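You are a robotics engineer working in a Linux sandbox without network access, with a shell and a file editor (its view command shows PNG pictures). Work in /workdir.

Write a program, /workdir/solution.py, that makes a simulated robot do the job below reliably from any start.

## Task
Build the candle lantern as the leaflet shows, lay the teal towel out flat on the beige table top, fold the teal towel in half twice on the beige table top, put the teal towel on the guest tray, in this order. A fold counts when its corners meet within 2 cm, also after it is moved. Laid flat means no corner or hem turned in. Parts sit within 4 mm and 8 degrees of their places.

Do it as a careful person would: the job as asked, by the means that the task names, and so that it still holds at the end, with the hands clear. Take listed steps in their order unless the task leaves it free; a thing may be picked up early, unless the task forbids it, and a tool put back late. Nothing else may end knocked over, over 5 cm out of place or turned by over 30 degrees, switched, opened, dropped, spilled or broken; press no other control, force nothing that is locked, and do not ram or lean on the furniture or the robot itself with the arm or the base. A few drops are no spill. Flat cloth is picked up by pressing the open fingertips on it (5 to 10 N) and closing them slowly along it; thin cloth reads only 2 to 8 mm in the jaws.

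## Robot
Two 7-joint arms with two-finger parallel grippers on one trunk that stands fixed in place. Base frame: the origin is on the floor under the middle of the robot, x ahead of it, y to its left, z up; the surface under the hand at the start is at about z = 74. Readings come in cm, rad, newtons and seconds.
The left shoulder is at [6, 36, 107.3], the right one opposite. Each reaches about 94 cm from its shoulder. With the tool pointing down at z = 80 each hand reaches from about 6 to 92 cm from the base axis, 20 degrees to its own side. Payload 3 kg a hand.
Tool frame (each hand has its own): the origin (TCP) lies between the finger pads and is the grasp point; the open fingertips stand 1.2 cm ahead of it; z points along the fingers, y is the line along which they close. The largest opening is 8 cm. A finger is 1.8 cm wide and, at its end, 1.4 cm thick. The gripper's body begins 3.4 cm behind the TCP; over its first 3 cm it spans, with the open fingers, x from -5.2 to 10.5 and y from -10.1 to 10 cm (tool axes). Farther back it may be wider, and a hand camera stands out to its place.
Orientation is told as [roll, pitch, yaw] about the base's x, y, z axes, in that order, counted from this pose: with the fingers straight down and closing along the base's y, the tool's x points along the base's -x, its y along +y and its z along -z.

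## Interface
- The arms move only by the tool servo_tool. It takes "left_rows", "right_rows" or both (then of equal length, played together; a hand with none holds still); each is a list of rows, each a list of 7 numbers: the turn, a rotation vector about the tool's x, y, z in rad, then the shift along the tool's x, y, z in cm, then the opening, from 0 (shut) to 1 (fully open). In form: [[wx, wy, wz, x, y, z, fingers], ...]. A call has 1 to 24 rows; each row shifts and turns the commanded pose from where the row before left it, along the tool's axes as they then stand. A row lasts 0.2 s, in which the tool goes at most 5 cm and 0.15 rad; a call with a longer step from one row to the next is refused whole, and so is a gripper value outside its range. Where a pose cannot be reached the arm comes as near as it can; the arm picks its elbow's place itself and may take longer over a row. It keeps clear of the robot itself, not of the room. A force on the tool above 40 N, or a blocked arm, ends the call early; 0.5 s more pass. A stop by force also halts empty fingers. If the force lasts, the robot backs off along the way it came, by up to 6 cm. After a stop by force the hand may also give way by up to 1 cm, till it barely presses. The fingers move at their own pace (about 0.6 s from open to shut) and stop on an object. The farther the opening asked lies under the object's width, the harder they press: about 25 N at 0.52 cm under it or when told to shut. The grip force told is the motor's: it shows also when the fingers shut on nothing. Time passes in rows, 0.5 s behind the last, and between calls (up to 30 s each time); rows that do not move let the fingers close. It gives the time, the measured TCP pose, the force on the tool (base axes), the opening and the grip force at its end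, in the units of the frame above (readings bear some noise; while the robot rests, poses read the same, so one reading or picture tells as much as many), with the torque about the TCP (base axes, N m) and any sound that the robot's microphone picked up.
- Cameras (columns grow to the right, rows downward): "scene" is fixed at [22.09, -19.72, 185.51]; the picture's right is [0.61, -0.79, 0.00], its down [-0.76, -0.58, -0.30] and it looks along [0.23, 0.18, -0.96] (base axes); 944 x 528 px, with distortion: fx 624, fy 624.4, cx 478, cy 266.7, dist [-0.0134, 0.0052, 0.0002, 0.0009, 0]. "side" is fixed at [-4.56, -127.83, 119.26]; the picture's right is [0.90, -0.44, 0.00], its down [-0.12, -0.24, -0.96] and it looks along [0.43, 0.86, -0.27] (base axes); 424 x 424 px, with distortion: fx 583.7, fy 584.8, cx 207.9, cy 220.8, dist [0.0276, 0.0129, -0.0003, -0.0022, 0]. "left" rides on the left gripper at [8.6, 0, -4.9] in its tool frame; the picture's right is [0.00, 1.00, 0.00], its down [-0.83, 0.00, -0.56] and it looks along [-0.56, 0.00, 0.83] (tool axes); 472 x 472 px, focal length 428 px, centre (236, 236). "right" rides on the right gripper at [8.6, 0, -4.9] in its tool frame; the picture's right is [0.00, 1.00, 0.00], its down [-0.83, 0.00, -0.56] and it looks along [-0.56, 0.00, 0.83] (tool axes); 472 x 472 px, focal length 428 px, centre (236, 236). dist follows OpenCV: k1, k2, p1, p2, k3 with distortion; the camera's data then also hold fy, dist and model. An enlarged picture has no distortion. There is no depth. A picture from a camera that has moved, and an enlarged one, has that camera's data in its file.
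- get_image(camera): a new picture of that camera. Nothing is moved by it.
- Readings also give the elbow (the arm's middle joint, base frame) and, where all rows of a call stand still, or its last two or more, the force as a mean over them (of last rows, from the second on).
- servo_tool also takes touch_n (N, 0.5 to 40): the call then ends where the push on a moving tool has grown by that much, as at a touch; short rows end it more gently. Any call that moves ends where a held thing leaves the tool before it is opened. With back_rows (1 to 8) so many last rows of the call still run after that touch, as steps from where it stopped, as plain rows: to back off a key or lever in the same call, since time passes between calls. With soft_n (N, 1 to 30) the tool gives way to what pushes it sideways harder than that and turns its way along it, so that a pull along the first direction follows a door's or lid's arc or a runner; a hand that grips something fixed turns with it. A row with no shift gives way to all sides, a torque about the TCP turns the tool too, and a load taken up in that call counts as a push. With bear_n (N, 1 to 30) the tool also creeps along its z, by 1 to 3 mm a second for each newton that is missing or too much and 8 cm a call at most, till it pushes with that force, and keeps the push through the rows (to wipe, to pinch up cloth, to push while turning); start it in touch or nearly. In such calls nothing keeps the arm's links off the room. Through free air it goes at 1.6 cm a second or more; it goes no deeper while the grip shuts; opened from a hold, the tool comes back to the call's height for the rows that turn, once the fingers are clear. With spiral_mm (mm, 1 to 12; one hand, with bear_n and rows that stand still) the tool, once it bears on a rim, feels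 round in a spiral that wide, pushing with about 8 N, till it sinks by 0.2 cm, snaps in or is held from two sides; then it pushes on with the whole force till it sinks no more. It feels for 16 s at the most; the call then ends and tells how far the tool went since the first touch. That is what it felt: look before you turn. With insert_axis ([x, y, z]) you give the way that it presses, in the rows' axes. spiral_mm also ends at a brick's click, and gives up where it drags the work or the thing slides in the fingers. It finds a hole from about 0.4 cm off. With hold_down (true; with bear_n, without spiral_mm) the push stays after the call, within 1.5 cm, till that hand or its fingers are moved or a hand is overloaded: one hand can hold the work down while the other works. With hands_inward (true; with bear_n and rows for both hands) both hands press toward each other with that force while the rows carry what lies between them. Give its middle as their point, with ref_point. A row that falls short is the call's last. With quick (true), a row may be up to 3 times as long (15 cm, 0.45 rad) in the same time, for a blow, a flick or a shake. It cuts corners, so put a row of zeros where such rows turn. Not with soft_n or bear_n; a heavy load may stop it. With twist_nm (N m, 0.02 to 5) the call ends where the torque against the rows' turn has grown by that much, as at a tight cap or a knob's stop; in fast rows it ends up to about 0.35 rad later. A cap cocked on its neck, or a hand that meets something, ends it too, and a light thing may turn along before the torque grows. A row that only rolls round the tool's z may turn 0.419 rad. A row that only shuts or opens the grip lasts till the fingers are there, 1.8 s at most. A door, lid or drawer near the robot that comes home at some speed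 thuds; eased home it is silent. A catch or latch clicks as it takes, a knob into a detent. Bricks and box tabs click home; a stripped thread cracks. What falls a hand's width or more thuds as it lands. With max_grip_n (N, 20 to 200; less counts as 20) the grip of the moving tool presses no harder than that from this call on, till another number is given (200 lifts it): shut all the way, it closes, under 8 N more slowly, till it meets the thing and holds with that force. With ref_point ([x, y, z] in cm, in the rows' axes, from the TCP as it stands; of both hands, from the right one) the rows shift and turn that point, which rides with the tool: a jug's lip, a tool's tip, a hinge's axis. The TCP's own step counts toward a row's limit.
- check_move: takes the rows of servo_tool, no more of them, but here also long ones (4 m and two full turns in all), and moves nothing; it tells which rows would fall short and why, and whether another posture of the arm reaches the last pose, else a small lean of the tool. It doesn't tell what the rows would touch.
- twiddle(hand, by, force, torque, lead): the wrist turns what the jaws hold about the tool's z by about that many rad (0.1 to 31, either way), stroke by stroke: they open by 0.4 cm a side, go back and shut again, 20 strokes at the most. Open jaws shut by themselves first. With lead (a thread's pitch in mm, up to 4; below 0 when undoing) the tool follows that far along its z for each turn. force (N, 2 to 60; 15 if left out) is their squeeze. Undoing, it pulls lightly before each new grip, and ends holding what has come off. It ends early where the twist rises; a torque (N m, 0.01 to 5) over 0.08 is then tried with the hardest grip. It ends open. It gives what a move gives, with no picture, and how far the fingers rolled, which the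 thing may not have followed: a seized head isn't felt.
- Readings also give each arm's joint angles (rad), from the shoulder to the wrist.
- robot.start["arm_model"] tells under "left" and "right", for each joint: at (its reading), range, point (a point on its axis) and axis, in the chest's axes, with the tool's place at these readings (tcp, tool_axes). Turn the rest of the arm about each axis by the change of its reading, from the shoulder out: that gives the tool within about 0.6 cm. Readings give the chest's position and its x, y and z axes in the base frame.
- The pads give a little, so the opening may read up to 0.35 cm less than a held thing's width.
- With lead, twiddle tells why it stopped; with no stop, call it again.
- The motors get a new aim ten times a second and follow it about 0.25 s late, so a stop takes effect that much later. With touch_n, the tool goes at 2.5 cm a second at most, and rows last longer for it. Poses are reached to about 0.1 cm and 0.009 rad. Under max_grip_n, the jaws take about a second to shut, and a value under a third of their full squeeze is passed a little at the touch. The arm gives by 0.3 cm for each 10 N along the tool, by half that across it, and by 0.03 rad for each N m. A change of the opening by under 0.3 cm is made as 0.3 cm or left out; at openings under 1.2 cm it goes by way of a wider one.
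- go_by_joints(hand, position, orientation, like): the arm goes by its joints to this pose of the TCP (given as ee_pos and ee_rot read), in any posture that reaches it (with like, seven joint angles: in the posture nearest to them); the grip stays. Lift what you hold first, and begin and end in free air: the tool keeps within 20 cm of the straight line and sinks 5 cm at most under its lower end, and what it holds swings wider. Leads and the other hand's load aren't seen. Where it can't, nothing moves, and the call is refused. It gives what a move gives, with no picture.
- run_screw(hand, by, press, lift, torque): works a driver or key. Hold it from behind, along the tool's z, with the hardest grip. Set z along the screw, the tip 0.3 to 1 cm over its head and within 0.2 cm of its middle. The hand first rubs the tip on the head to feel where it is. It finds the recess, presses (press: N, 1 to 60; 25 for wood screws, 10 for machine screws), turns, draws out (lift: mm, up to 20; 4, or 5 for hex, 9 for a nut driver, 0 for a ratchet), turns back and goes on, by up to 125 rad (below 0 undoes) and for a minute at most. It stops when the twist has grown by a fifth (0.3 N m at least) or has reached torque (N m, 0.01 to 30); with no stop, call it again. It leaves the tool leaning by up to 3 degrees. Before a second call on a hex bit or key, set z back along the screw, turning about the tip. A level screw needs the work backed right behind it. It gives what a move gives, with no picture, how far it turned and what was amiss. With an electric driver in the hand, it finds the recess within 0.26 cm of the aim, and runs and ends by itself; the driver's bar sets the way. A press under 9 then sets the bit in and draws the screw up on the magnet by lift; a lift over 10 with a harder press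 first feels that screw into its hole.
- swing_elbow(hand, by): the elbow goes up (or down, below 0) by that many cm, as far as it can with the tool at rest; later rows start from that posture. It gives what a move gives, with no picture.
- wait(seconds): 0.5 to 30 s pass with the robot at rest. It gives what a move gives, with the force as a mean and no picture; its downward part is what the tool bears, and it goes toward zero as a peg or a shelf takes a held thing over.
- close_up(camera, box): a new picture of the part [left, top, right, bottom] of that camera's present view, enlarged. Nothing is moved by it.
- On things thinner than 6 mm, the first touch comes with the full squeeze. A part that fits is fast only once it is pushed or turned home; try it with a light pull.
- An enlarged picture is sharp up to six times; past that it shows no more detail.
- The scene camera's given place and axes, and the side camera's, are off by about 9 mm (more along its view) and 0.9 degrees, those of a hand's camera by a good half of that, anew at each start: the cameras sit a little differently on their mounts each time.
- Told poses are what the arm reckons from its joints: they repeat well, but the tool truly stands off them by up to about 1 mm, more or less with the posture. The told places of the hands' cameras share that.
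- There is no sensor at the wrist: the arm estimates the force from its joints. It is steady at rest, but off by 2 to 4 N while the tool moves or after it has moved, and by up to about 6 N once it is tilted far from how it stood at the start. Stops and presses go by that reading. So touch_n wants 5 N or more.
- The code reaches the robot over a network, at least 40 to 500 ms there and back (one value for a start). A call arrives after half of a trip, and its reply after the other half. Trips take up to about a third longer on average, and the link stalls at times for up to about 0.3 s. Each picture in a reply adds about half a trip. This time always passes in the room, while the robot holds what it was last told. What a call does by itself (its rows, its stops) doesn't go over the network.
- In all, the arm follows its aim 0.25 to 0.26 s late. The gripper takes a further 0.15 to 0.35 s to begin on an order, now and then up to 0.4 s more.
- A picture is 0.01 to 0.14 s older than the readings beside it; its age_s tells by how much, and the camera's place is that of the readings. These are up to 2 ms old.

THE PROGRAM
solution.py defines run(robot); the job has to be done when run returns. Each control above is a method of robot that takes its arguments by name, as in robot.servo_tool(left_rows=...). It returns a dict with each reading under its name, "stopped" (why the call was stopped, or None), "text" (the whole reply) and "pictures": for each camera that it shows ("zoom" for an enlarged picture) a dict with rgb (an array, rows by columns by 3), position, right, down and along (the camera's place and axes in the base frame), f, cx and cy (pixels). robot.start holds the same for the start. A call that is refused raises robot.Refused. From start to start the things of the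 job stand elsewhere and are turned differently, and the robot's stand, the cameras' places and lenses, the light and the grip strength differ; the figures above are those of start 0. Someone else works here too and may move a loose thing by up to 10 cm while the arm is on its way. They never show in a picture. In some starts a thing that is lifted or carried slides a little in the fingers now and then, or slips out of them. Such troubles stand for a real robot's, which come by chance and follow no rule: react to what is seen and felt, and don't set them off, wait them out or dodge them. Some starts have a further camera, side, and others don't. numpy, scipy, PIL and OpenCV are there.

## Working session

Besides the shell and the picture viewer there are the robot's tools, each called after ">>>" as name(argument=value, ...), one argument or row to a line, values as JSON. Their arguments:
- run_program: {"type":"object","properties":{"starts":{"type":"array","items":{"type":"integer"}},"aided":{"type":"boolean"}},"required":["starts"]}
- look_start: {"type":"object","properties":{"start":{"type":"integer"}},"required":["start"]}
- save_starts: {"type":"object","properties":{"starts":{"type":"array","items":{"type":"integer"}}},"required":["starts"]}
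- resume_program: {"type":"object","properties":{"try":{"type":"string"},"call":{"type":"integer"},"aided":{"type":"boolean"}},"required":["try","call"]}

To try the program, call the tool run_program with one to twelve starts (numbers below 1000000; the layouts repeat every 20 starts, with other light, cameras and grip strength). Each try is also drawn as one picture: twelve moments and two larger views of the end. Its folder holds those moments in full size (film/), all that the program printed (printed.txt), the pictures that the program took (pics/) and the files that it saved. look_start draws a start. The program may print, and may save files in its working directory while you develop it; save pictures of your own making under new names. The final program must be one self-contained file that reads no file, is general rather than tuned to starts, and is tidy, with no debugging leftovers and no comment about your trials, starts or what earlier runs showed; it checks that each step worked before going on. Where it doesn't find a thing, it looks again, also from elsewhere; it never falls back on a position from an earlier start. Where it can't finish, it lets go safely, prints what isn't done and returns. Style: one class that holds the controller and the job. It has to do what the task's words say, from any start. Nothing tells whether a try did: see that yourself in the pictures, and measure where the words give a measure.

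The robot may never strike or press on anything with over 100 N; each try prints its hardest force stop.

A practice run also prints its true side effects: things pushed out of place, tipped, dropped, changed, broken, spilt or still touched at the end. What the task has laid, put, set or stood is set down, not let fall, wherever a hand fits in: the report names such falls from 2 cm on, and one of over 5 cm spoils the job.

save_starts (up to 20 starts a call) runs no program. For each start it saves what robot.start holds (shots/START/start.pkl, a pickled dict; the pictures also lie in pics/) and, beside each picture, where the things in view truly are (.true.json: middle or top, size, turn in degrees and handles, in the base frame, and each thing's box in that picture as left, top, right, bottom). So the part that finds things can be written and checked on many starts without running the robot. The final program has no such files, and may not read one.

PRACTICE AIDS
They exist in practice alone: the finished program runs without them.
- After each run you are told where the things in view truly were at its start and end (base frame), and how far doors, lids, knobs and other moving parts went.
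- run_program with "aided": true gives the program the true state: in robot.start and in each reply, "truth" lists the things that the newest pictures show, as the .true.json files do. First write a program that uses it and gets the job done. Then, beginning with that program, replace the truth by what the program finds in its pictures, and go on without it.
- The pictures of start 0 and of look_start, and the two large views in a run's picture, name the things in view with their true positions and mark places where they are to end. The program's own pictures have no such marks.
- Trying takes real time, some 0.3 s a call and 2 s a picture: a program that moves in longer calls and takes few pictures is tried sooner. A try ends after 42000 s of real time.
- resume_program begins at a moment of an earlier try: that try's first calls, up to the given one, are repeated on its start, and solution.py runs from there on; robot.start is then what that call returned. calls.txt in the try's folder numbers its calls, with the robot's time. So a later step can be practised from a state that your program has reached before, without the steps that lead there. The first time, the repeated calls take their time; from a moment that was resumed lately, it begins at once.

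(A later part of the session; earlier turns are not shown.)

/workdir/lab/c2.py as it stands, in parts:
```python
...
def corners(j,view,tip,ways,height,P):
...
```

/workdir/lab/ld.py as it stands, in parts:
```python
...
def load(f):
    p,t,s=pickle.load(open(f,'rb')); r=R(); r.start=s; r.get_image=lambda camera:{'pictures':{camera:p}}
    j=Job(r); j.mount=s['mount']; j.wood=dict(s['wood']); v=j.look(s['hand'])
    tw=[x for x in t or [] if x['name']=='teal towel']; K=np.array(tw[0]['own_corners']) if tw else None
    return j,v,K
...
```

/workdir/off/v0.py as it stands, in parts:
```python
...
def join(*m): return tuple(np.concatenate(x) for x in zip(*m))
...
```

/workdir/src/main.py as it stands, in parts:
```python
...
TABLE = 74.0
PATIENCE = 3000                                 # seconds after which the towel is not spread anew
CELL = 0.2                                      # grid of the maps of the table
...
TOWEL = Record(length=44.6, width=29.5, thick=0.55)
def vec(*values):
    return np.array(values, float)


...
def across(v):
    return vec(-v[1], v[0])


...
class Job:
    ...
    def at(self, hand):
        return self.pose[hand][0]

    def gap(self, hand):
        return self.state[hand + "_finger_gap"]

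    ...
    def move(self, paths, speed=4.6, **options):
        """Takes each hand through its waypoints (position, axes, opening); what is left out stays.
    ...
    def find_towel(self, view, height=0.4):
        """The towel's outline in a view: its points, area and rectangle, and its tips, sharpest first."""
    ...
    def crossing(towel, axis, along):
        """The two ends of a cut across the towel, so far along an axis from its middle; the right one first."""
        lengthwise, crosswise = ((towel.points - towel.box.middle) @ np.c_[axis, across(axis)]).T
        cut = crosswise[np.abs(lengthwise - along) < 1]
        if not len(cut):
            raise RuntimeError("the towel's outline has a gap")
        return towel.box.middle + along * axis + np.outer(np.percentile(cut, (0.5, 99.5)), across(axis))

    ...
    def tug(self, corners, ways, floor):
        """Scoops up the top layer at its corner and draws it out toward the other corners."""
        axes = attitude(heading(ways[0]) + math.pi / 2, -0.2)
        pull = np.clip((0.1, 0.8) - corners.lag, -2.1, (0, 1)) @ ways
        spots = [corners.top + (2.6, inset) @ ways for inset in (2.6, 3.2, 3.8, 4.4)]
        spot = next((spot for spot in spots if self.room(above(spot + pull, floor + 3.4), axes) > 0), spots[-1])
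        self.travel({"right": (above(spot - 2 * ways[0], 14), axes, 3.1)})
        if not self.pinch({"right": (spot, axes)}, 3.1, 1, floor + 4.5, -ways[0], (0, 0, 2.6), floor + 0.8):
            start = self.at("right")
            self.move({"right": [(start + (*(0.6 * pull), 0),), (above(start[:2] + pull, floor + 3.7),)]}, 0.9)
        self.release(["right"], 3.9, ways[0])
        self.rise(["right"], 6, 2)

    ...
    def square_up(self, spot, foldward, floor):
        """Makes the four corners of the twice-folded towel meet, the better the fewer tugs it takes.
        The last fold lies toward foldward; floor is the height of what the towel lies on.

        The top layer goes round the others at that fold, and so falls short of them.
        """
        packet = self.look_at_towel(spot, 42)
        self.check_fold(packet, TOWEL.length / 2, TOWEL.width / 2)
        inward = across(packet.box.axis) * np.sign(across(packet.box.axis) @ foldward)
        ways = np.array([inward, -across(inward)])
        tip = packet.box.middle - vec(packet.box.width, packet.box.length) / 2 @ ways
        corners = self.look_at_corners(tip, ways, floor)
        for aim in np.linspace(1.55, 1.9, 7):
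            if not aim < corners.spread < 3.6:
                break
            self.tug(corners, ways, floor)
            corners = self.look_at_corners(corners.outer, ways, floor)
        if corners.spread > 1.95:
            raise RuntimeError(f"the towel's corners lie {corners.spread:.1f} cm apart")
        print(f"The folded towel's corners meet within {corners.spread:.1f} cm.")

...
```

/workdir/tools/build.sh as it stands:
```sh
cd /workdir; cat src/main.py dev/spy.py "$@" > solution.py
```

```bash
cd /workdir && cat lab/ld.py; cat > lab/k10.py <<'EOF'
from ld import *
import glob,json,sys,pickle
rows=[]
for run in sys.argv[1:]:
  for d in sorted(glob.glob(f'/workdir/runs/{run}_start*')):
    try: lines=open(d+'/log.txt').read().split('\n')
    except: continue
    O=None;u=None
    recs=[json.loads(l[5:]) for l in lines if l.startswith('DATA')]
    meas=[r for r in recs if r['tag']=='meas']
    for r in meas:
        for dv,kind in((-1,'pre'),(1,'post'),(2,'post')):
            f=glob.glob(f"{d}/p{r['v']+dv:03d}_look_at_towel_r.pkl")
            if not f: continue
            if dv==2 and r['floor']: continue
            if dv==1 and not r['floor']: continue
            j,v,K=load(f[0]); t=j.find_towel(v)
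            if not t or not t.whole or t.box.length>26: continue
            u=np.array(r['u']); ax=t.box.axis*np.sign(t.box.axis@across(u))
            L=np.array(r['K'])[r['O']][:,:2]; rel=(L-L[0])@u
            try: w=[math.dist(*j.crossing(t,ax,a)) for a in(9,8,6,0,-8)]
            except RuntimeError: continue
            over=max(rel[:2])-min(rel[2:]); over1=-min(rel[1:])
            rows.append((run,d[-3:],kind,r['floor'],over1,over,t.box.width,*w,rel[3],r['spread']))
            print(run,d[-3:],kind,r['floor'],' '.join(f'{x:.1f}' for x in rows[-1][4:]),flush=True)
pickle.dump(rows,open('k10.pkl','wb'))
EOF
cd lab && python3 k10.py 046 045 044 2>&1 | sort -k5 -n | tail -110
```

```text
import sys,pickle,glob,re,numpy as np,cv2
sys.path.insert(0,'/workdir/src'); import importlib, main as M
from main import *
class R: pass
def load(f):
    p,t,s=pickle.load(open(f,'rb')); r=R(); r.start=s; r.get_image=lambda camera:{'pictures':{camera:p}}
    j=Job(r); j.mount=s['mount']; j.wood=dict(s['wood']); v=j.look(s['hand'])
    tw=[x for x in t or [] if x['name']=='teal towel']; K=np.array(tw[0]['own_corners']) if tw else None
    return j,v,K
def looks(run):
    for d in sorted(glob.glob(f'/workdir/runs/{run}_start*')):
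        for l in open(d+'/log.txt'):
            if m:=re.search(r' look_at_towel .*area (\d+) .* v(\d+)',l):
                yield d.split('start')[1],int(m[2]),int(m[1]),glob.glob(f'{d}/p{int(m[2]):03d}*.pkl')[0]
def show(ims,cols,W=300,name='a'):
    ims=[cv2.resize(i,(W,W*i.shape[0]//i.shape[1]),interpolation=cv2.INTER_AREA) for i in ims]
    while len(ims)%cols: ims.append(ims[0]*0)
    cv2.imwrite(f'/workdir/v/{name}.png',np.vstack([np.hstack(ims[i:i+cols]) for i in range(0,len(ims),cols)]))
def img(v):
    im=v.picture['rgb'][:350,:,::-1].astype(np.float32); return np.ascontiguousarray(np.clip(im*170/np.percentile(im,80),0,255).astype(np.uint8))
046 178 pre 0.6 0.1 0.1 15.9 15.4 15.2 14.8 13.8 14.7 1.5 1.9
046 179 post 0.6 0.1 0.6 15.7 15.2 15.0 14.8 14.8 14.9 1.1 1.6
046 179 pre 0.6 0.1 0.7 16.0 15.6 15.6 15.2 14.3 14.9 1.8 1.8
045 143 post 0 0.2 0.3 16.6 16.2 16.2 16.2 15.9 14.6 2.5 2.9
045 143 post 0.6 0.2 0.0 15.6 14.9 14.9 15.0 14.9 15.0 0.7 1.0
045 143 pre 0 0.2 0.3 16.4 16.0 16.2 16.2 15.8 14.6 2.5 2.9
045 143 pre 0.6 0.2 0.0 16.0 15.5 15.4 15.2 14.4 15.0 1.7 1.6
045 144 post 0.6 0.2 0.4 15.6 14.9 14.9 14.9 15.2 14.9 0.9 0.7
045 145 post 0.6 0.2 0.2 16.0 15.2 15.2 15.1 15.6 15.4 1.2 1.4
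045 147 pre 0.6 0.2 0.2 15.8 15.4 15.4 15.0 14.0 14.9 1.2 1.6
046 168 post 0.6 0.2 0.4 15.8 15.2 15.0 14.9 14.8 14.9 1.1 1.6
046 168 pre 0.6 0.2 0.6 16.0 15.6 15.6 15.3 14.2 14.7 1.7 1.9
046 175 pre 0 0.2 0.2 16.8 16.4 16.4 16.3 16.0 15.2 3.0 3.6
045 144 pre 0 0.3 0.4 16.0 15.8 15.8 15.6 15.8 15.2 2.4 2.6
046 162 pre 0 0.3 0.4 16.3 16.0 16.0 15.8 15.6 14.8 2.5 2.9
044 128 pre 0 0.4 0.4 16.0 15.8 15.6 15.6 15.6 14.8 1.7 2.2
045 142 pre 0 0.4 0.4 16.2 15.8 15.8 15.6 15.6 15.0 1.6 2.3
045 144 post 0 0.4 0.5 15.9 15.2 15.2 15.3 15.5 15.2 1.4 1.8
045 145 post 0 0.4 0.5 16.0 15.4 15.2 15.4 15.6 15.2 1.0 1.5
045 145 pre 0.6 0.4 0.4 16.2 15.6 15.6 15.6 15.2 15.2 1.4 1.8
045 147 post 0.6 0.4 0.4 15.8 15.2 15.1 15.0 14.6 15.0 1.0 1.4
044 128 post 0 0.5 0.5 16.0 15.7 15.6 15.3 15.4 14.9 1.3 2.0
045 145 pre 0 0.5 0.5 16.4 15.8 16.0 15.8 16.0 15.2 1.8 2.5
045 153 post 0.6 0.5 0.5 15.7 15.3 15.2 15.1 15.0 14.7 1.2 1.3
045 153 pre 0.6 0.5 0.5 15.8 15.6 15.6 15.0 14.6 14.6 1.1 1.7
046 160 post 0.6 0.5 0.5 15.8 15.2 14.9 14.8 14.8 14.9 0.9 1.5
046 160 pre 0.6 0.5 0.5 15.9 15.5 15.4 14.9 14.1 14.8 1.4 2.1
046 162 post 0 0.5 0.6 15.7 15.2 15.0 15.0 15.4 14.9 1.5 1.7
046 175 pre 0 0.5 0.5 15.9 15.6 15.4 15.4 15.4 14.7 0.8 1.8
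044 128 post 0 0.6 0.6 16.0 15.6 15.6 15.4 15.1 14.9 1.1 1.7
045 141 pre 0.6 0.6 2.0 16.2 15.8 15.8 15.6 15.3 15.1 2.0 2.5
045 143 pre 0 0.6 0.4 16.2 15.8 15.8 15.8 15.4 15.0 2.3 2.5
045 154 post 0 0.6 0.6 15.8 15.4 15.2 15.2 15.4 14.6 0.9 1.6
046 170 post 0 0.6 0.6 16.0 15.2 15.2 15.2 15.4 14.8 0.4 1.4
046 170 post 0.6 0.6 0.6 15.7 15.1 15.0 15.0 15.3 14.7 0.4 1.2
046 170 pre 0.6 0.6 0.6 16.2 15.8 15.8 15.6 15.1 14.8 1.1 1.9
046 172 post 0.6 0.6 0.6 15.8 15.1 15.0 15.1 15.3 14.8 1.0 1.6
046 172 pre 0 0.6 0.8 16.0 15.8 15.8 15.8 15.6 14.9 2.2 2.7
046 172 pre 0.6 0.6 0.7 16.1 15.7 15.6 15.4 14.6 14.6 1.4 1.9
046 178 pre 0 0.6 0.6 16.2 15.8 15.8 15.8 15.8 14.6 1.3 2.1
045 142 post 0 0.7 0.7 16.0 15.5 15.4 15.3 15.4 14.9 0.9 1.7
045 147 post 0 0.7 0.7 15.8 15.2 15.2 15.2 15.4 15.0 0.2 1.3
045 151 post 0.6 0.7 1.4 15.7 15.1 15.1 15.0 15.3 14.7 0.6 1.3
045 151 pre 0.6 0.7 1.3 16.0 15.7 15.6 15.4 14.6 14.7 1.3 1.6
045 154 pre 0.6 0.7 0.7 16.3 16.0 15.9 15.6 15.6 14.9 1.3 2.1
045 156 post 0.6 0.7 1.3 16.2 15.7 15.7 15.3 15.2 14.8 1.2 1.6
046 160 post 0 0.7 0.7 15.8 15.4 15.1 15.2 15.2 15.0 0.5 1.4
046 166 pre 0 0.7 0.7 16.2 15.8 15.8 15.8 15.6 14.6 1.4 2.3
046 168 pre 0 0.7 0.7 16.0 15.8 15.8 15.6 15.4 14.8 1.2 2.3
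046 178 post 0 0.7 0.7 16.0 15.5 15.3 15.3 15.5 14.7 0.7 1.5
046 179 pre 0 0.7 1.1 16.0 15.6 15.6 15.4 15.5 14.9 1.5 2.4
044 133 post 0.6 0.8 0.8 16.2 15.8 15.5 15.1 15.2 15.0 0.2 1.2
045 143 post 0 0.8 0.8 15.9 15.3 15.3 15.3 15.3 15.4 1.0 1.6
045 145 post 0.6 0.8 0.8 16.3 15.6 15.4 15.5 15.7 15.3 0.7 1.5
045 147 pre 0 0.8 0.8 16.0 15.4 15.4 15.4 15.4 15.0 1.0 1.9
045 148 post 0.6 0.8 0.8 15.9 15.2 15.1 15.2 15.5 15.2 0.5 1.0
045 148 pre 0.6 0.8 0.8 16.3 15.9 15.8 15.6 14.9 15.1 1.5 1.9
045 153 post 0 0.8 0.8 15.7 15.4 15.2 15.2 15.2 14.8 0.7 1.4
045 154 pre 0 0.8 0.8 16.0 15.6 15.6 15.4 15.4 14.6 1.1 2.4
046 166 post 0 0.8 0.8 15.8 15.2 15.2 15.2 15.6 15.0 0.4 1.5
046 166 post 0.6 0.8 0.8 15.5 15.1 15.0 14.8 15.0 14.8 0.2 1.3
046 166 pre 0.6 0.8 0.8 16.0 15.6 15.5 15.3 14.8 14.8 0.6 1.9
046 170 pre 0 0.8 0.8 16.0 15.8 15.6 15.4 15.6 14.8 1.2 2.4
046 199 pre 0 0.8 0.9 16.5 16.0 16.0 16.0 16.0 14.9 1.2 2.5
044 133 pre 0.6 0.9 0.9 16.3 16.0 15.9 15.7 15.0 15.0 0.7 1.6
045 145 pre 0.6 0.9 0.9 16.3 15.9 15.8 15.7 15.0 15.1 0.8 1.7
045 153 pre 0 0.9 0.9 16.0 15.6 15.6 15.6 15.4 14.8 1.1 2.1
046 160 pre 0 0.9 0.9 16.0 15.6 15.4 15.4 15.2 15.0 1.3 2.2
046 172 post 0 0.9 0.9 16.0 15.1 15.1 15.2 15.5 15.0 0.8 1.5
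046 175 post 0 0.9 0.9 16.1 15.6 15.5 15.3 15.4 14.8 0.3 1.3
046 179 post 0 0.9 1.0 16.0 15.5 15.4 15.3 15.4 14.9 0.8 1.6
046 199 post 0.6 0.9 0.9 16.0 15.4 15.3 15.3 15.5 15.0 0.7 1.4
046 199 pre 0.6 0.9 0.9 16.2 15.7 15.6 15.4 15.1 15.0 1.1 2.0
044 133 post 0 1.0 1.0 16.1 15.8 15.6 15.4 15.4 15.0 0.5 1.4
044 133 post 0 1.0 1.0 16.3 16.0 15.9 15.7 15.0 15.0 0.6 1.5
044 133 pre 0 1.0 1.0 16.0 15.6 15.6 15.6 15.4 15.0 0.9 2.2
045 148 pre 0 1.0 1.0 16.2 15.8 15.8 15.8 16.0 14.8 1.6 3.4
046 168 post 0 1.0 1.0 16.3 15.7 15.6 15.6 15.5 14.8 0.4 1.7
046 199 post 0 1.0 1.0 16.2 15.2 15.0 15.2 15.8 15.0 0.4 1.5
045 145 post 0 1.1 1.2 16.0 15.8 15.4 15.4 15.4 14.6 0.5 1.5
045 145 pre 0 1.1 1.2 16.3 15.8 15.6 15.6 15.4 14.5 0.8 2.3
045 148 post 0 1.1 1.2 15.8 15.4 15.2 15.4 15.4 15.0 1.0 1.7
045 151 pre 0 1.1 1.4 16.6 16.2 16.2 16.2 15.6 14.6 1.8 2.9
044 123 pre 0 1.2 1.1 16.7 16.2 16.2 16.0 15.8 15.2 2.2 4.1
045 151 post 0 1.2 1.4 16.0 15.5 15.4 15.2 15.0 14.8 0.3 1.5
045 154 post 0 1.2 1.2 16.0 15.6 15.6 15.4 15.1 15.0 0.4 1.6
045 154 pre 0 1.2 1.2 16.5 16.2 16.2 16.2 15.6 14.7 1.6 2.8
045 156 pre 0 1.2 1.3 16.4 16.0 16.0 16.2 16.0 15.2 0.3 2.3
045 156 pre 0.6 1.2 1.9 16.5 16.1 16.0 15.8 15.1 14.8 0.9 2.0
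045 154 post 0.6 1.3 1.3 16.0 15.6 15.5 15.5 15.1 15.0 0.0 1.0
045 154 pre 0.6 1.3 1.3 16.6 16.2 16.1 16.1 15.1 15.0 0.8 2.1
045 156 post 0 1.3 1.4 16.1 15.8 15.8 15.6 15.8 15.0 -0.2 1.5
045 156 post 0 1.4 2.0 16.1 15.4 15.4 15.6 15.6 14.8 0.2 1.3
044 120 pre 0 1.5 0.1 16.2 16.0 15.8 15.8 15.6 14.8 1.0 2.3
044 129 post 0 1.5 1.5 16.2 16.0 15.8 15.6 15.8 15.1 0.4 2.4
044 129 post 0 1.5 1.5 16.9 16.4 16.4 16.2 15.0 14.6 0.3 0.3
044 129 pre 0 1.5 1.5 16.5 16.2 16.2 16.0 16.0 15.0 0.4 2.4
044 138 post 0.6 1.5 1.5 16.1 15.6 15.5 15.2 15.4 15.0 -0.0 1.7
045 156 post 0.6 1.5 1.8 16.5 16.1 15.9 15.7 15.3 15.0 -0.4 1.4
045 156 pre 0 1.5 2.0 16.2 15.8 15.8 15.7 15.5 14.8 0.8 2.4
045 156 pre 0.6 1.5 1.8 16.6 16.1 16.1 15.9 15.1 15.1 -0.0 1.8
044 138 pre 0.6 1.6 1.6 16.5 16.0 15.9 15.4 14.8 14.9 0.4 1.9
044 138 post 0 1.7 1.7 16.3 15.8 15.8 15.6 15.6 15.0 0.2 1.7
044 138 post 0 1.7 1.7 16.5 16.0 15.9 15.4 14.8 14.9 -0.1 1.5
044 138 pre 0 1.7 1.7 16.7 16.4 16.0 16.0 15.6 14.8 0.5 2.2
044 129 pre 0.6 1.8 1.8 16.9 16.4 16.4 16.2 15.0 14.6 0.0 1.8
046 169 pre 0 1.9 1.9 17.1 16.3 16.3 16.4 16.6 16.1 -0.1 2.2
046 169 post 0.6 2.2 3.3 16.4 15.4 15.4 15.2 16.0 16.0 -1.6 1.2
046 169 pre 0.6 2.2 3.3 16.4 16.0 15.8 15.4 15.4 16.0 -0.7 1.9
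046 169 post 0 3.2 3.2 17.1 16.0 16.3 16.4 16.4 16.0 -2.1 1.4
```

```bash
cd /workdir && cat > tools/tg6.py <<'EOF'
import sys,glob,json,numpy as np
def g(v): return ' '.join(f'{x:.1f}' for x in np.ravel(v))
out=[]
for run in sys.argv[1:]:
  for d in sorted(glob.glob(f'runs/{run}_start*')):
    try: lines=open(d+'/log.txt').read().split('\n')
    except: continue
    for l in lines:
        if not l.startswith('DATA'): continue
        r=json.loads(l[5:])
        if r['tag']!='tug': continue
        L=np.array(r['K'])[r['O']][:,:2]; A=np.array(r['A'])[:,:2]; u=np.array(r['u'])
        out.append((r['g'],run,d[-3:],r['floor'],g(r['lag']),'before',g((A[1:]-A[0])@u),'after',g((L[1:]-L[0])@u)))
out.sort()
for o in out[-22:]: print(*o)
print(len(out))
print('large lags')
for o in out:
    if float(o[4].split()[0])>2.7: print(*o)
EOF
python3 tools/tg6.py 046 045 044 043 042
```

```text
Traceback (most recent call last):
  File "/workdir/tools/tg6.py", line 13, in <module>
    out.append((r['g'],run,d[-3:],r['floor'],g(r['lag']),'before',g((A[1:]-A[0])@u),'after',g((L[1:]-L[0])@u)))
                                  ~^^^^^^^^^
KeyError: 'floor'
```

```bash
cd /workdir && sed -i "s/r\['floor'\],g(r\['lag'\])/r.get('floor'),g(r.get('lag',[0,0]))/; s/        L=np.array(r\['K'\])/        if 'A' not in r or 'u' not in r: continue\n        L=np.array(r['K'])/" tools/tg6.py && python3 tools/tg6.py 046 045 044 043 042
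```

```text
0.74 043 106 None 0.0 0.0 before -0.6 0.1 1.1 after -0.6 -0.4 0.5
0.76 043 119 None 0.0 0.0 before -2.0 -0.2 0.7 after -1.9 -0.4 -0.8
0.77 043 119 None 0.0 0.0 before -2.1 1.7 1.7 after -2.0 -0.2 0.7
0.78 043 103 None 0.0 0.0 before -0.3 -0.5 1.8 after -0.4 1.4 4.2
0.8 043 102 None 0.0 0.0 before -0.7 -0.7 1.6 after -0.4 1.0 4.2
0.8 043 105 None 0.0 0.0 before -0.3 0.9 2.1 after -0.4 0.5 1.8
0.8 043 106 None 0.0 0.0 before -0.5 -0.5 0.6 after -0.6 0.1 1.1
0.83 043 103 None 0.0 0.0 before -0.7 -0.1 1.6 after -0.9 -0.1 1.6
0.83 043 103 None 0.0 0.0 before -0.9 -0.1 1.6 after -1.5 -1.6 -0.8
0.83 043 105 None 0.0 0.0 before -0.4 0.5 1.8 after -0.5 -1.3 -0.2
0.83 043 105 None 0.0 0.0 before -0.6 -0.9 1.9 after -0.3 0.9 2.1
0.83 043 106 None 0.0 0.0 before -0.9 -0.9 1.6 after -0.5 -0.5 0.6
0.84 045 156 0.6 2.0 0.0 before 0.7 -1.2 0.9 after 0.6 -0.1 1.8
0.85 045 154 0.6 2.0 0.3 before -0.2 -0.7 1.3 after -0.3 1.6 2.4
0.89 043 114 None 0.0 0.0 before 2.1 0.8 2.0 after 1.0 -0.9 -1.1
0.92 043 102 None 0.0 0.0 before 1.3 2.3 2.8 after -0.4 -1.3 -0.6
0.96 043 102 None 0.0 0.0 before -0.4 1.0 4.2 after 1.3 2.3 2.8
1.01 043 114 None 0.0 0.0 before -0.5 0.9 3.4 after 2.1 0.8 2.0
1.09 043 105 None 0.0 0.0 before -1.1 0.5 2.9 after -0.6 0.5 2.7
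1.12 043 103 None 0.0 0.0 before -0.4 1.4 4.2 after 2.2 -2.5 -1.4
1.18 043 115 None 0.0 0.0 before -2.2 -0.3 -0.1 after -2.2 -1.1 -0.7
1.25 043 115 None 0.0 0.0 before -2.2 -1.1 -0.7 after -2.2 -0.3 0.6
179
large lags
0.0 045 143 0 2.9 0.5 before 0.1 -0.2 2.5 after 0.1 -0.2 3.5
0.28 045 141 0 3.1 0.0 before 1.5 -0.1 3.0 after 1.4 -0.0 2.6
0.43 045 144 0 3.3 0.5 before 0.3 0.7 3.6 after 0.3 0.2 2.2
0.44 045 151 0 2.9 0.7 before 0.3 -1.1 1.8 after 0.2 -1.1 1.4
0.7 045 154 0.6 3.2 0.1 before -0.2 1.5 3.0 after -0.2 1.2 3.0
```

```bash
cd /workdir && cp src/main.py src/main_v8.py && python3 - <<'EOF'
p='src/main.py'; s=open(p).read()
def rep(a,b):
    global s
    assert s.count(a)==1,a
    s=s.replace(a,b)
rep("PATIENCE = 3000 ","PATIENCE = 2400 ")
rep('''        """Scoops up the top layer at its corner and draws it out toward the other corners."""
''','''        """Scoops up the top layer at its corner and draws it out toward the other corners. Where the
        layer below comes along, the hem is only put back."""
''')
rep('''            start = self.at("right")
            self.move({"right": [(start + (*(0.6 * pull), 0),)''','''            start = self.at("right")
            if self.gap("right") > 0.48:
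                pull = -ways[0]
            self.move({"right": [(start + (*(0.6 * pull), 0),)''')
rep('''        tip = packet.box.middle - vec(packet.box.width, packet.box.length) / 2 @ ways
''','''        if math.dist(*self.crossing(packet, ways[1], 8)) > TOWEL.width / 2 + 0.95:
            raise RuntimeError("the second fold is askew")
        tip = packet.box.middle - vec(packet.box.width, packet.box.length) / 2 @ ways
''')
rep("if not aim < corners.spread < 3.6:","if not aim < corners.spread < 4.8:")
open(p,'w').write(s)
EOF
cp src/main.py solution.py && python3 tools/mock.py 2 2>&1 | tail -8; python3 -m pyflakes solution.py 2>/dev/null; awk 'length>120' solution.py | wc -l; grep -n "truth\|open(" solution.py
```

```text
The cup stands in its seat.
The candle stands in its seat.
The chimney stands in its seat.
The towel lies flat, 44.6 by 29.6 cm.
The folded towel's corners meet within 0.9 cm.
The folded towel's corners meet within 1.0 cm.
Done: the lantern is built and the folded towel lies on the tray.
0
```

>>> run_program(
  starts=[301,303,304,305,307,309,311,313,314,315,316,317],
)

```text
start 301: the program ran to its end; ended at 608 s after 285 calls; force stops 0; side effects: none; picture: runs/047_start301/film.png
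truly, at the start (base frame, cm): brass candle cup middle [36.4, 31.9, 75.1], turned 126.0 degrees; votive candle middle [48.8, 30.5, 76.7], turned -69.0 degrees; amber glass chimney middle [63.9, 37.5, 78.2], turned 77.0 degrees; teal towel middle [49.1, -7.9, 76.0], its own corners [[45.3, -1.7, 74.3], [59.5, 0.4, 74.8], [49.2, -21.9, 74.3], [38.0, -3.1, 75.2]], 29% lying open; beige table top top [63.4, -9.0, 74.0], turned -90.0 degrees; guest tray top [46.9, -43.5, 74.6], turned -90.0 degrees; leaflet middle [81.0, 9.8, 87.3], turned -75.0 degrees; guest tray middle [50.4, -43.5, 75.1], turned -90.0 degrees
truly, at the end (base frame, cm): brass candle cup middle [63.9, -43.5, 75.7], turned 126.0 degrees; votive candle middle [63.9, -43.6, 77.7], turned -69.0 degrees; amber glass chimney middle [63.9, -43.6, 79.2], turned 76.0 degrees; teal towel middle [46.2, -43.3, 75.9], its own corners [[57.2, -35.6, 76.2], [56.4, -36.4, 75.6], [55.8, -36.4, 74.9], [56.7, -37.0, 77.6]], 27% lying open; beige table top top [63.4, -9.0, 74.0], turned -90.0 degrees; guest tray top [46.9, -43.5, 74.6], turned -90.0 degrees; guest tray middle [50.4, -43.5, 75.1], turned -90.0 degrees
The cup stands in its seat.
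The candle stands in its seat.
The chimney stands in its seat.
The towel lies flat, 44.7 by 30.3 cm.
The folded towel's corners meet within 1.4 cm.
The folded towel's corners meet within 1.7 cm.
Done: the lantern is built and the folded towel lies on the tray.

start 303: the program ran to its end; ended at 1108 s after 505 calls; force stops 0; side effects: none; picture: runs/047_start303/film.png
truly, at the start (base frame, cm): brass candle cup middle [50.6, 40.7, 75.1], turned 177.0 degrees; votive candle middle [66.4, 25.8, 76.7], turned 173.0 degrees; amber glass chimney middle [48.2, 25.6, 78.2], turned -119.0 degrees; teal towel middle [63.6, -11.4, 76.0], its own corners [[57.9, -7.9, 74.3], [67.7, 1.0, 74.7], [70.8, -23.5, 74.3], [51.0, -14.4, 74.6]], 28% lying open; beige table top top [73.4, -9.0, 74.0], turned -90.0 degrees; guest tray top [56.9, -43.5, 74.6], turned -90.0 degrees; guest tray middle [60.4, -43.5, 75.1], turned -90.0 degrees; leaflet middle [85.2, 3.0, 87.3], turned -91.0 degrees
truly, at the end (base frame, cm): brass candle cup middle [73.8, -43.4, 75.7], turned 47.0 degrees; votive candle middle [73.9, -43.4, 77.7], turned 173.0 degrees; amber glass chimney middle [73.9, -43.3, 79.2], turned -119.0 degrees; teal towel middle [57.2, -44.1, 75.8], its own corners [[65.4, -34.7, 74.9], [65.8, -35.9, 77.6], [66.0, -34.8, 75.9], [65.5, -34.7, 75.4]], 26% lying open; beige table top top [73.4, -9.0, 74.0], turned -90.0 degrees; guest tray top [56.8, -43.5, 74.6], turned -90.0 degrees; guest tray middle [60.4, -43.5, 75.1], turned -90.0 degrees
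Setback: the cup is no longer where it was
The cup stands in its seat.
The candle stands in its seat.
The chimney stands in its seat.
The towel lies flat, 44.6 by 30.2 cm.
Setback: the towel's corners lie 2.4 cm apart
The towel lies flat, 44.8 by 30.3 cm.
The folded towel's corners meet within 1.6 cm.
The folded towel's corners meet within 1.2 cm.
Done: the lantern is built and the folded towel lies on the tray.

start 304: the program ran to its end; ended at 742 s after 352 calls; force stops 0; side effects: none; picture: runs/047_start304/film.png
truly, at the start (base frame, cm): brass candle cup middle [37.7, 37.5, 75.1], turned -103.0 degrees; votive candle middle [43.4, 45.9, 76.7], turned -49.0 degrees; amber glass chimney middle [55.9, 36.2, 78.2], turned 3.0 degrees; teal towel middle [41.7, 2.3, 76.0], its own corners [[37.0, 6.9, 74.3], [49.7, 12.5, 74.7], [45.3, -13.3, 74.3], [30.0, 3.9, 74.8]], 29% lying open; beige table top top [58.4, 1.0, 74.0], turned -90.0 degrees; guest tray top [41.9, -33.5, 74.6], turned -90.0 degrees; guest tray middle [45.4, -33.5, 75.1], turned -90.0 degrees; leaflet middle [76.2, 13.8, 87.3], turned -96.0 degrees
truly, at the end (base frame, cm): brass candle cup middle [58.9, -33.5, 75.7], turned -149.0 degrees; votive candle middle [58.9, -33.5, 77.7], turned -49.0 degrees; amber glass chimney middle [58.9, -33.5, 79.2], turned 3.0 degrees; teal towel middle [42.1, -34.3, 75.8], its own corners [[52.0, -26.2, 76.7], [51.9, -25.7, 75.3], [50.6, -25.7, 74.9], [52.0, -27.4, 77.9]], 27% lying open; beige table top top [58.4, 1.0, 74.0], turned -90.0 degrees; guest tray top [41.9, -33.5, 74.6], turned -90.0 degrees; guest tray middle [45.4, -33.5, 75.1], turned -90.0 degrees
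The cup stands in its seat.
The candle stands in its seat.
The chimney stands in its seat.
The towel lies flat, 44.6 by 30.0 cm.
The folded towel's corners meet within 1.7 cm.
The folded towel's corners meet within 1.3 cm.
Done: the lantern is built and the folded towel lies on the tray.

start 305: the program ran to its end; ended at 1140 s after 467 calls; force stops 0; side effects: none; picture: runs/047_start305/film.png
truly, at the start (base frame, cm): brass candle cup middle [53.2, 52.3, 75.1], turned 73.0 degrees; votive candle middle [55.9, 35.4, 76.7], turned -9.0 degrees; amber glass chimney middle [45.7, 32.8, 78.2], turned -49.0 degrees; teal towel middle [61.1, -0.5, 75.9], its own corners [[54.0, 1.7, 74.3], [62.8, 13.3, 75.3], [72.0, -10.6, 74.3], [51.9, -15.5, 74.3]], 33% lying open; beige table top top [73.4, -4.0, 74.0], turned -90.0 degrees; guest tray top [56.9, -38.5, 74.6], turned -90.0 degrees; guest tray middle [60.4, -38.5, 75.1], turned -90.0 degrees; leaflet middle [89.9, -3.3, 87.3], turned -93.0 degrees
truly, at the end (base frame, cm): brass candle cup middle [74.0, -38.6, 75.7], turned -16.0 degrees; votive candle middle [74.0, -38.6, 77.7], turned -20.0 degrees; amber glass chimney middle [74.0, -38.5, 79.2], turned -49.0 degrees; teal towel middle [56.5, -38.0, 75.9], its own corners [[65.5, -28.9, 75.4], [65.8, -28.8, 76.0], [65.9, -30.3, 78.2], [65.4, -29.4, 74.9]], 26% lying open; beige table top top [73.4, -4.0, 74.0], turned -90.0 degrees; guest tray top [57.0, -38.5, 74.6], turned -90.0 degrees; guest tray middle [60.5, -38.5, 75.1], turned -90.0 degrees
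The cup stands in its seat.
The candle stands in its seat.
The chimney stands in its seat.
The towel lies flat, 44.8 by 30.3 cm.
Setback: the towel's corners lie 2.6 cm apart
Setback: the towel's hanging end was not found
The towel lies flat, 44.8 by 30.3 cm.
The folded towel's corners meet within 1.3 cm.
The folded towel's corners meet within 1.6 cm.
Done: the lantern is built and the folded towel lies on the tray.

start 307: the program ran to its end; ended at 749 s after 314 calls; force stops 0; side effects: none; picture: runs/047_start307/film.png
truly, at the start (base frame, cm): brass candle cup middle [59.7, 17.0, 75.1], turned -93.0 degrees; votive candle middle [41.7, 44.0, 76.7], turned 171.0 degrees; amber glass chimney middle [46.7, 36.1, 78.2], turned 180.0 degrees; teal towel middle [53.8, -9.6, 75.9], its own corners [[49.5, -3.7, 74.3], [62.4, 0.8, 76.3], [55.7, -24.1, 74.3], [37.8, -14.4, 74.3]], 31% lying open; beige table top top [68.4, -4.0, 74.0], turned -90.0 degrees; guest tray top [51.9, -38.5, 74.6], turned -90.0 degrees; guest tray middle [55.4, -38.5, 75.1], turned -90.0 degrees
truly, at the end (base frame, cm): brass candle cup middle [68.9, -38.4, 75.7], turned -92.0 degrees; votive candle middle [68.9, -38.3, 77.7], turned 83.0 degrees; amber glass chimney middle [68.8, -38.5, 79.2], turned -180.0 degrees; teal towel middle [50.7, -38.9, 75.9], its own corners [[60.1, -29.9, 76.5], [59.8, -30.2, 75.5], [59.3, -30.3, 74.9], [59.9, -31.1, 77.7]], 25% lying open; beige table top top [68.4, -4.0, 74.0], turned -90.0 degrees; guest tray top [51.8, -38.5, 74.6], turned -90.0 degrees; guest tray middle [55.4, -38.5, 75.1], turned -90.0 degrees
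The cup stands in its seat.
The candle stands in its seat.
The chimney stands in its seat.
The towel lies flat, 44.8 by 30.2 cm.
The folded towel's corners meet within 1.7 cm.
The folded towel's corners meet within 1.4 cm.
Done: the lantern is built and the folded towel lies on the tray.

start 309: the program ran to its end; ended at 871 s after 424 calls; force stops 0; side effects: none; picture: runs/047_start309/film.png
truly, at the start (base frame, cm): brass candle cup middle [56.5, 41.6, 75.1], turned 63.0 degrees; votive candle middle [57.9, 30.3, 76.7], turned 9.0 degrees; amber glass chimney middle [69.7, 27.4, 78.2], turned -159.0 degrees; teal towel middle [54.2, -8.4, 76.1], its own corners [[47.6, -5.0, 74.3], [57.6, 4.5, 75.0], [61.8, -19.8, 74.3], [43.4, -10.6, 75.7]], 29% lying open; beige table top top [68.4, -9.0, 74.0], turned -90.0 degrees; guest tray top [51.9, -43.5, 74.6], turned -90.0 degrees; guest tray middle [55.4, -43.5, 75.1], turned -90.0 degrees; leaflet middle [80.8, -1.4, 87.3], turned -92.0 degrees
truly, at the end (base frame, cm): brass candle cup middle [69.0, -43.6, 75.7], turned 135.0 degrees; votive candle middle [69.1, -43.7, 77.7], turned 9.0 degrees; amber glass chimney middle [69.1, -43.7, 79.2], turned 165.0 degrees; teal towel middle [52.0, -44.2, 75.8], its own corners [[60.6, -35.2, 74.9], [60.4, -35.8, 76.9], [60.8, -34.7, 76.4], [60.5, -35.1, 75.8]], 25% lying open; beige table top top [68.4, -9.0, 74.0], turned -90.0 degrees; guest tray top [51.9, -43.5, 74.6], turned -90.0 degrees; guest tray middle [55.4, -43.5, 75.1], turned -90.0 degrees
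Setback: the cup is no longer where it was
Setback: stopped in row 8 (left hand): the held thing left the tool; the commanded pose is now the measured one
The cup stands in its seat.
The candle stands in its seat.
Setback: stopped in row 7 (left hand): the held thing left the tool; the commanded pose is now the measured one
The chimney stands in its seat.
Setback: stopped in row 6 (left hand): the held thing left the tool; the commanded pose is now the measured one
The towel lies flat, 44.8 by 30.1 cm.
The folded towel's corners meet within 1.5 cm.
The folded towel's corners meet within 1.2 cm.
Done: the lantern is built and the folded towel lies on the tray.

start 311: the program ran to its end; ended at 865 s after 377 calls; force stops 1, the hardest at 40 N; side effects: none; picture: runs/047_start311/film.png
truly, at the start (base frame, cm): brass candle cup middle [45.1, 34.3, 75.1], turned 75.0 degrees; votive candle middle [57.8, 26.4, 76.7], turned -149.0 degrees; amber glass chimney middle [74.9, 35.8, 78.2], turned -176.0 degrees; teal towel middle [54.7, 2.2, 76.1], its own corners [[48.8, 5.8, 74.3], [58.1, 14.7, 74.6], [61.9, -9.6, 74.3], [43.1, 1.2, 74.8]], 28% lying open; beige table top top [68.4, 1.0, 74.0], turned -90.0 degrees; guest tray top [51.9, -33.5, 74.6], turned -90.0 degrees; guest tray middle [55.4, -33.5, 75.1], turned -90.0 degrees; leaflet middle [87.9, 5.2, 87.3], turned -85.0 degrees
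truly, at the end (base frame, cm): brass candle cup middle [68.9, -33.4, 75.7], turned 75.0 degrees; votive candle middle [68.9, -33.3, 77.7], turned -150.0 degrees; amber glass chimney middle [68.9, -33.3, 79.2], turned -165.0 degrees; teal towel middle [51.3, -33.6, 75.9], its own corners [[60.6, -24.7, 75.6], [60.3, -24.3, 76.2], [60.5, -25.6, 77.1], [60.6, -25.0, 75.0]], 26% lying open; beige table top top [68.4, 1.0, 74.0], turned -90.0 degrees; guest tray top [51.9, -33.4, 74.6], turned -90.0 degrees; guest tray middle [55.4, -33.4, 75.1], turned -90.0 degrees
Setback: stopped in row 10 (left hand): the force on the tool passed its limit at 40 N (the readings are from after the stop); the commanded pose is now the measured one
The cup stands in its seat.
The candle stands in its seat.
The chimney stands in its seat.
The towel lies flat, 44.6 by 30.5 cm.
The folded towel's corners meet within 1.6 cm.
The folded towel's corners meet within 1.4 cm.
Done: the lantern is built and the folded towel lies on the tray.

start 313: the program ran to its end; ended at 1041 s after 434 calls; force stops 0; side effects: none; picture: runs/047_start313/film.png
truly, at the start (base frame, cm): brass candle cup middle [51.8, 30.7, 75.1], turned 144.0 degrees; votive candle middle [63.9, 39.0, 76.7], turned -90.0 degrees; amber glass chimney middle [66.3, 54.0, 78.2], turned -74.0 degrees; teal towel middle [73.6, -1.9, 76.1], its own corners [[69.1, 3.1, 74.3], [79.7, 10.4, 75.8], [79.8, -11.1, 74.3], [61.0, -4.3, 77.3]], 29% lying open; beige table top top [78.4, 1.0, 74.0], turned -90.0 degrees; guest tray top [61.9, -33.5, 74.6], turned -90.0 degrees; guest tray middle [65.4, -33.5, 75.1], turned -90.0 degrees; leaflet middle [90.8, 5.2, 87.3], turned -89.0 degrees
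truly, at the end (base frame, cm): brass candle cup middle [78.8, -33.9, 75.7], turned 143.0 degrees; votive candle middle [78.8, -33.9, 77.7], turned -137.0 degrees; amber glass chimney middle [78.9, -33.9, 79.2], turned -76.0 degrees; teal towel middle [62.0, -33.5, 75.8], its own corners [[70.6, -23.7, 76.4], [69.7, -23.6, 75.8], [68.9, -23.7, 74.9], [70.6, -25.1, 78.1]], 26% lying open; beige table top top [78.4, 1.0, 74.0], turned -90.0 degrees; guest tray top [61.7, -33.7, 74.6], turned -90.0 degrees; guest tray middle [65.3, -33.7, 75.1], turned -90.0 degrees
The cup stands in its seat.
Setback: stopped in row 8 (left hand): the held thing left the tool; the commanded pose is now the measured one
The candle stands in its seat.
The chimney stands in its seat.
The towel lies flat, 44.7 by 30.5 cm.
Setback: the first fold is askew
The towel lies flat, 44.8 by 30.1 cm.
The folded towel's corners meet within 1.7 cm.
The folded towel's corners meet within 1.3 cm.
Done: the lantern is built and the folded towel lies on the tray.

start 314: the program ran to its end; ended at 925 s after 422 calls; force stops 0; side effects: none; picture: runs/047_start314/film.png
truly, at the start (base frame, cm): brass candle cup middle [54.2, 28.6, 75.1], turned -85.0 degrees; votive candle middle [71.6, 33.5, 76.7], turned 105.0 degrees; amber glass chimney middle [69.9, 23.5, 78.2], turned -22.0 degrees; teal towel middle [70.1, -18.7, 76.0], its own corners [[66.2, -13.2, 74.3], [80.2, -9.8, 75.0], [71.9, -34.5, 74.3], [56.8, -17.1, 77.0]], 30% lying open; beige table top top [78.4, -14.0, 74.0], turned -90.0 degrees; guest tray top [61.9, -48.5, 74.6], turned -90.0 degrees; guest tray middle [65.4, -48.5, 75.1], turned -90.0 degrees
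truly, at the end (base frame, cm): brass candle cup middle [78.8, -48.5, 75.7], turned -84.0 degrees; votive candle middle [78.8, -48.4, 77.7], turned -162.0 degrees; amber glass chimney middle [78.9, -48.4, 79.2], turned -16.0 degrees; teal towel middle [61.3, -49.4, 75.9], its own corners [[70.8, -40.9, 75.4], [70.8, -40.8, 76.0], [70.8, -42.0, 76.9], [70.8, -41.5, 74.9]], 25% lying open; beige table top top [78.4, -14.0, 74.0], turned -90.0 degrees; guest tray top [61.9, -48.5, 74.6], turned -90.0 degrees
The cup stands in its seat.
The candle stands in its seat.
Setback: the chimney has slid in the fingers
The chimney stands in its seat.
The towel lies flat, 45.1 by 30.3 cm.
The folded towel's corners meet within 1.4 cm.
The folded towel's corners meet within 1.3 cm.
Done: the lantern is built and the folded towel lies on the tray.

start 315: the program ran to its end; ended at 754 s after 333 calls; force stops 0; side effects: none; picture: runs/047_start315/film.png
truly, at the start (base frame, cm): brass candle cup middle [52.6, 32.7, 75.1], turned 36.0 degrees; votive candle middle [59.1, 41.0, 76.7], turned 94.0 degrees; amber glass chimney middle [72.5, 33.5, 78.2], turned -124.0 degrees; teal towel middle [56.8, -3.9, 75.9], its own corners [[50.5, -0.8, 74.3], [60.2, 9.0, 75.1], [65.2, -15.9, 74.3], [43.7, -15.6, 74.3]], 33% lying open; beige table top top [73.4, 1.0, 74.0], turned -90.0 degrees; guest tray top [56.9, -33.5, 74.6], turned -90.0 degrees; guest tray middle [60.4, -33.5, 75.1], turned -90.0 degrees; leaflet middle [91.1, -2.4, 87.3], turned -96.0 degrees
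truly, at the end (base frame, cm): brass candle cup middle [73.9, -33.6, 75.7], turned 2.0 degrees; votive candle middle [74.0, -33.7, 77.7], turned 94.0 degrees; amber glass chimney middle [73.9, -33.6, 79.2], turned -124.0 degrees; teal towel middle [56.1, -33.5, 75.9], its own corners [[65.2, -26.2, 75.4], [65.4, -24.4, 75.2], [65.2, -25.4, 76.4], [64.7, -26.3, 74.9]], 27% lying open; beige table top top [73.4, 1.0, 74.0], turned -90.0 degrees; guest tray top [56.9, -33.5, 74.6], turned -90.0 degrees; guest tray middle [60.4, -33.5, 75.1], turned -90.0 degrees
The cup stands in its seat.
The candle stands in its seat.
The chimney stands in its seat.
The towel lies flat, 44.8 by 30.2 cm.
The folded towel's corners meet within 1.7 cm.
The folded towel's corners meet within 1.2 cm.
Done: the lantern is built and the folded towel lies on the tray.

start 316: the program ran to its end; ended at 823 s after 344 calls; force stops 0; side effects: none; picture: runs/047_start316/film.png
truly, at the start (base frame, cm): brass candle cup middle [41.3, 46.2, 75.1], turned 93.0 degrees; votive candle middle [58.3, 35.6, 76.7], turned -162.0 degrees; amber glass chimney middle [39.0, 28.6, 78.2], turned -161.0 degrees; teal towel middle [64.4, -5.8, 76.1], its own corners [[58.0, -3.8, 74.3], [65.6, 7.1, 75.2], [75.4, -17.2, 74.3], [53.6, -10.0, 75.3]], 28% lying open; beige table top top [68.4, -4.0, 74.0], turned -90.0 degrees; guest tray top [51.9, -38.5, 74.6], turned -90.0 degrees; guest tray middle [55.4, -38.5, 75.1], turned -90.0 degrees; leaflet middle [87.6, 14.5, 87.3], turned -84.0 degrees
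truly, at the end (base frame, cm): brass candle cup middle [69.0, -38.4, 75.7], turned 111.0 degrees; votive candle middle [69.1, -38.4, 77.7], turned -163.0 degrees; amber glass chimney middle [69.0, -38.5, 79.2], turned 134.0 degrees; teal towel middle [51.6, -38.3, 75.9], its own corners [[60.0, -29.0, 76.8], [59.5, -28.8, 75.5], [59.6, -28.4, 74.9], [60.0, -30.0, 77.7]], 25% lying open; beige table top top [68.4, -4.0, 74.0], turned -90.0 degrees; guest tray top [51.9, -38.5, 74.6], turned -90.0 degrees; guest tray middle [55.4, -38.5, 75.1], turned -90.0 degrees
Setback: stopped in row 7 (right hand): the held thing left the tool; the commanded pose is now the measured one
The cup stands in its seat.
The candle stands in its seat.
Setback: stopped in row 9 (left hand): the held thing left the tool; the commanded pose is now the measured one
Setback: the chimney is no longer where it was
The chimney stands in its seat.
The towel lies flat, 44.8 by 30.4 cm.
The folded towel's corners meet within 1.3 cm.
The folded towel's corners meet within 1.6 cm.
Done: the lantern is built and the folded towel lies on the tray.

start 317: the program ran to its end; ended at 934 s after 434 calls; force stops 1, the hardest at 40 N; side effects: none; picture: runs/047_start317/film.png
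truly, at the start (base frame, cm): brass candle cup middle [71.8, 50.3, 75.1], turned -157.0 degrees; votive candle middle [49.8, 44.0, 76.7], turned 103.0 degrees; amber glass chimney middle [73.6, 34.1, 78.2], turned 46.0 degrees; teal towel middle [58.8, 0.0, 75.9], its own corners [[55.2, 6.3, 74.3], [69.2, 8.4, 75.6], [58.8, -14.2, 74.3], [43.2, -1.9, 74.3]], 31% lying open; beige table top top [68.4, 1.0, 74.0], turned -90.0 degrees; guest tray top [51.9, -33.5, 74.6], turned -90.0 degrees; guest tray middle [55.4, -33.5, 75.1], turned -90.0 degrees; leaflet middle [86.6, 5.4, 87.3], turned -75.0 degrees
truly, at the end (base frame, cm): brass candle cup middle [68.9, -33.4, 75.7], turned -164.0 degrees; votive candle middle [68.9, -33.3, 77.7], turned 103.0 degrees; amber glass chimney middle [69.0, -33.4, 79.2], turned -64.0 degrees; teal towel middle [51.1, -33.5, 76.0], its own corners [[61.1, -25.6, 75.5], [60.7, -24.9, 75.9], [60.5, -26.0, 76.8], [61.0, -25.7, 74.9]], 25% lying open; beige table top top [68.4, 1.0, 74.0], turned -90.0 degrees; guest tray top [51.9, -33.5, 74.6], turned -90.0 degrees; guest tray middle [55.4, -33.5, 75.1], turned -90.0 degrees
Setback: stopped in row 8 (right hand): the held thing left the tool; the commanded pose is now the measured one
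The cup stands in its seat.
The candle stands in its seat.
Setback: something lies where the chimney was to stand
Setback: something lies where the chimney was to stand
Setback: something lies where the chimney was to stand
Setback: stopped in row 15 (left hand): the force on the tool passed its limit at 40 N (the readings are from after the stop); the commanded pose is now the measured one
Setback: the chimney is no longer where it was
The chimney stands in its seat.
The towel lies flat, 44.6 by 30.1 cm.
The folded towel's corners meet within 1.4 cm.
The folded towel's corners meet within 1.4 cm.
Done: the lantern is built and the folded towel lies on the tray.
```

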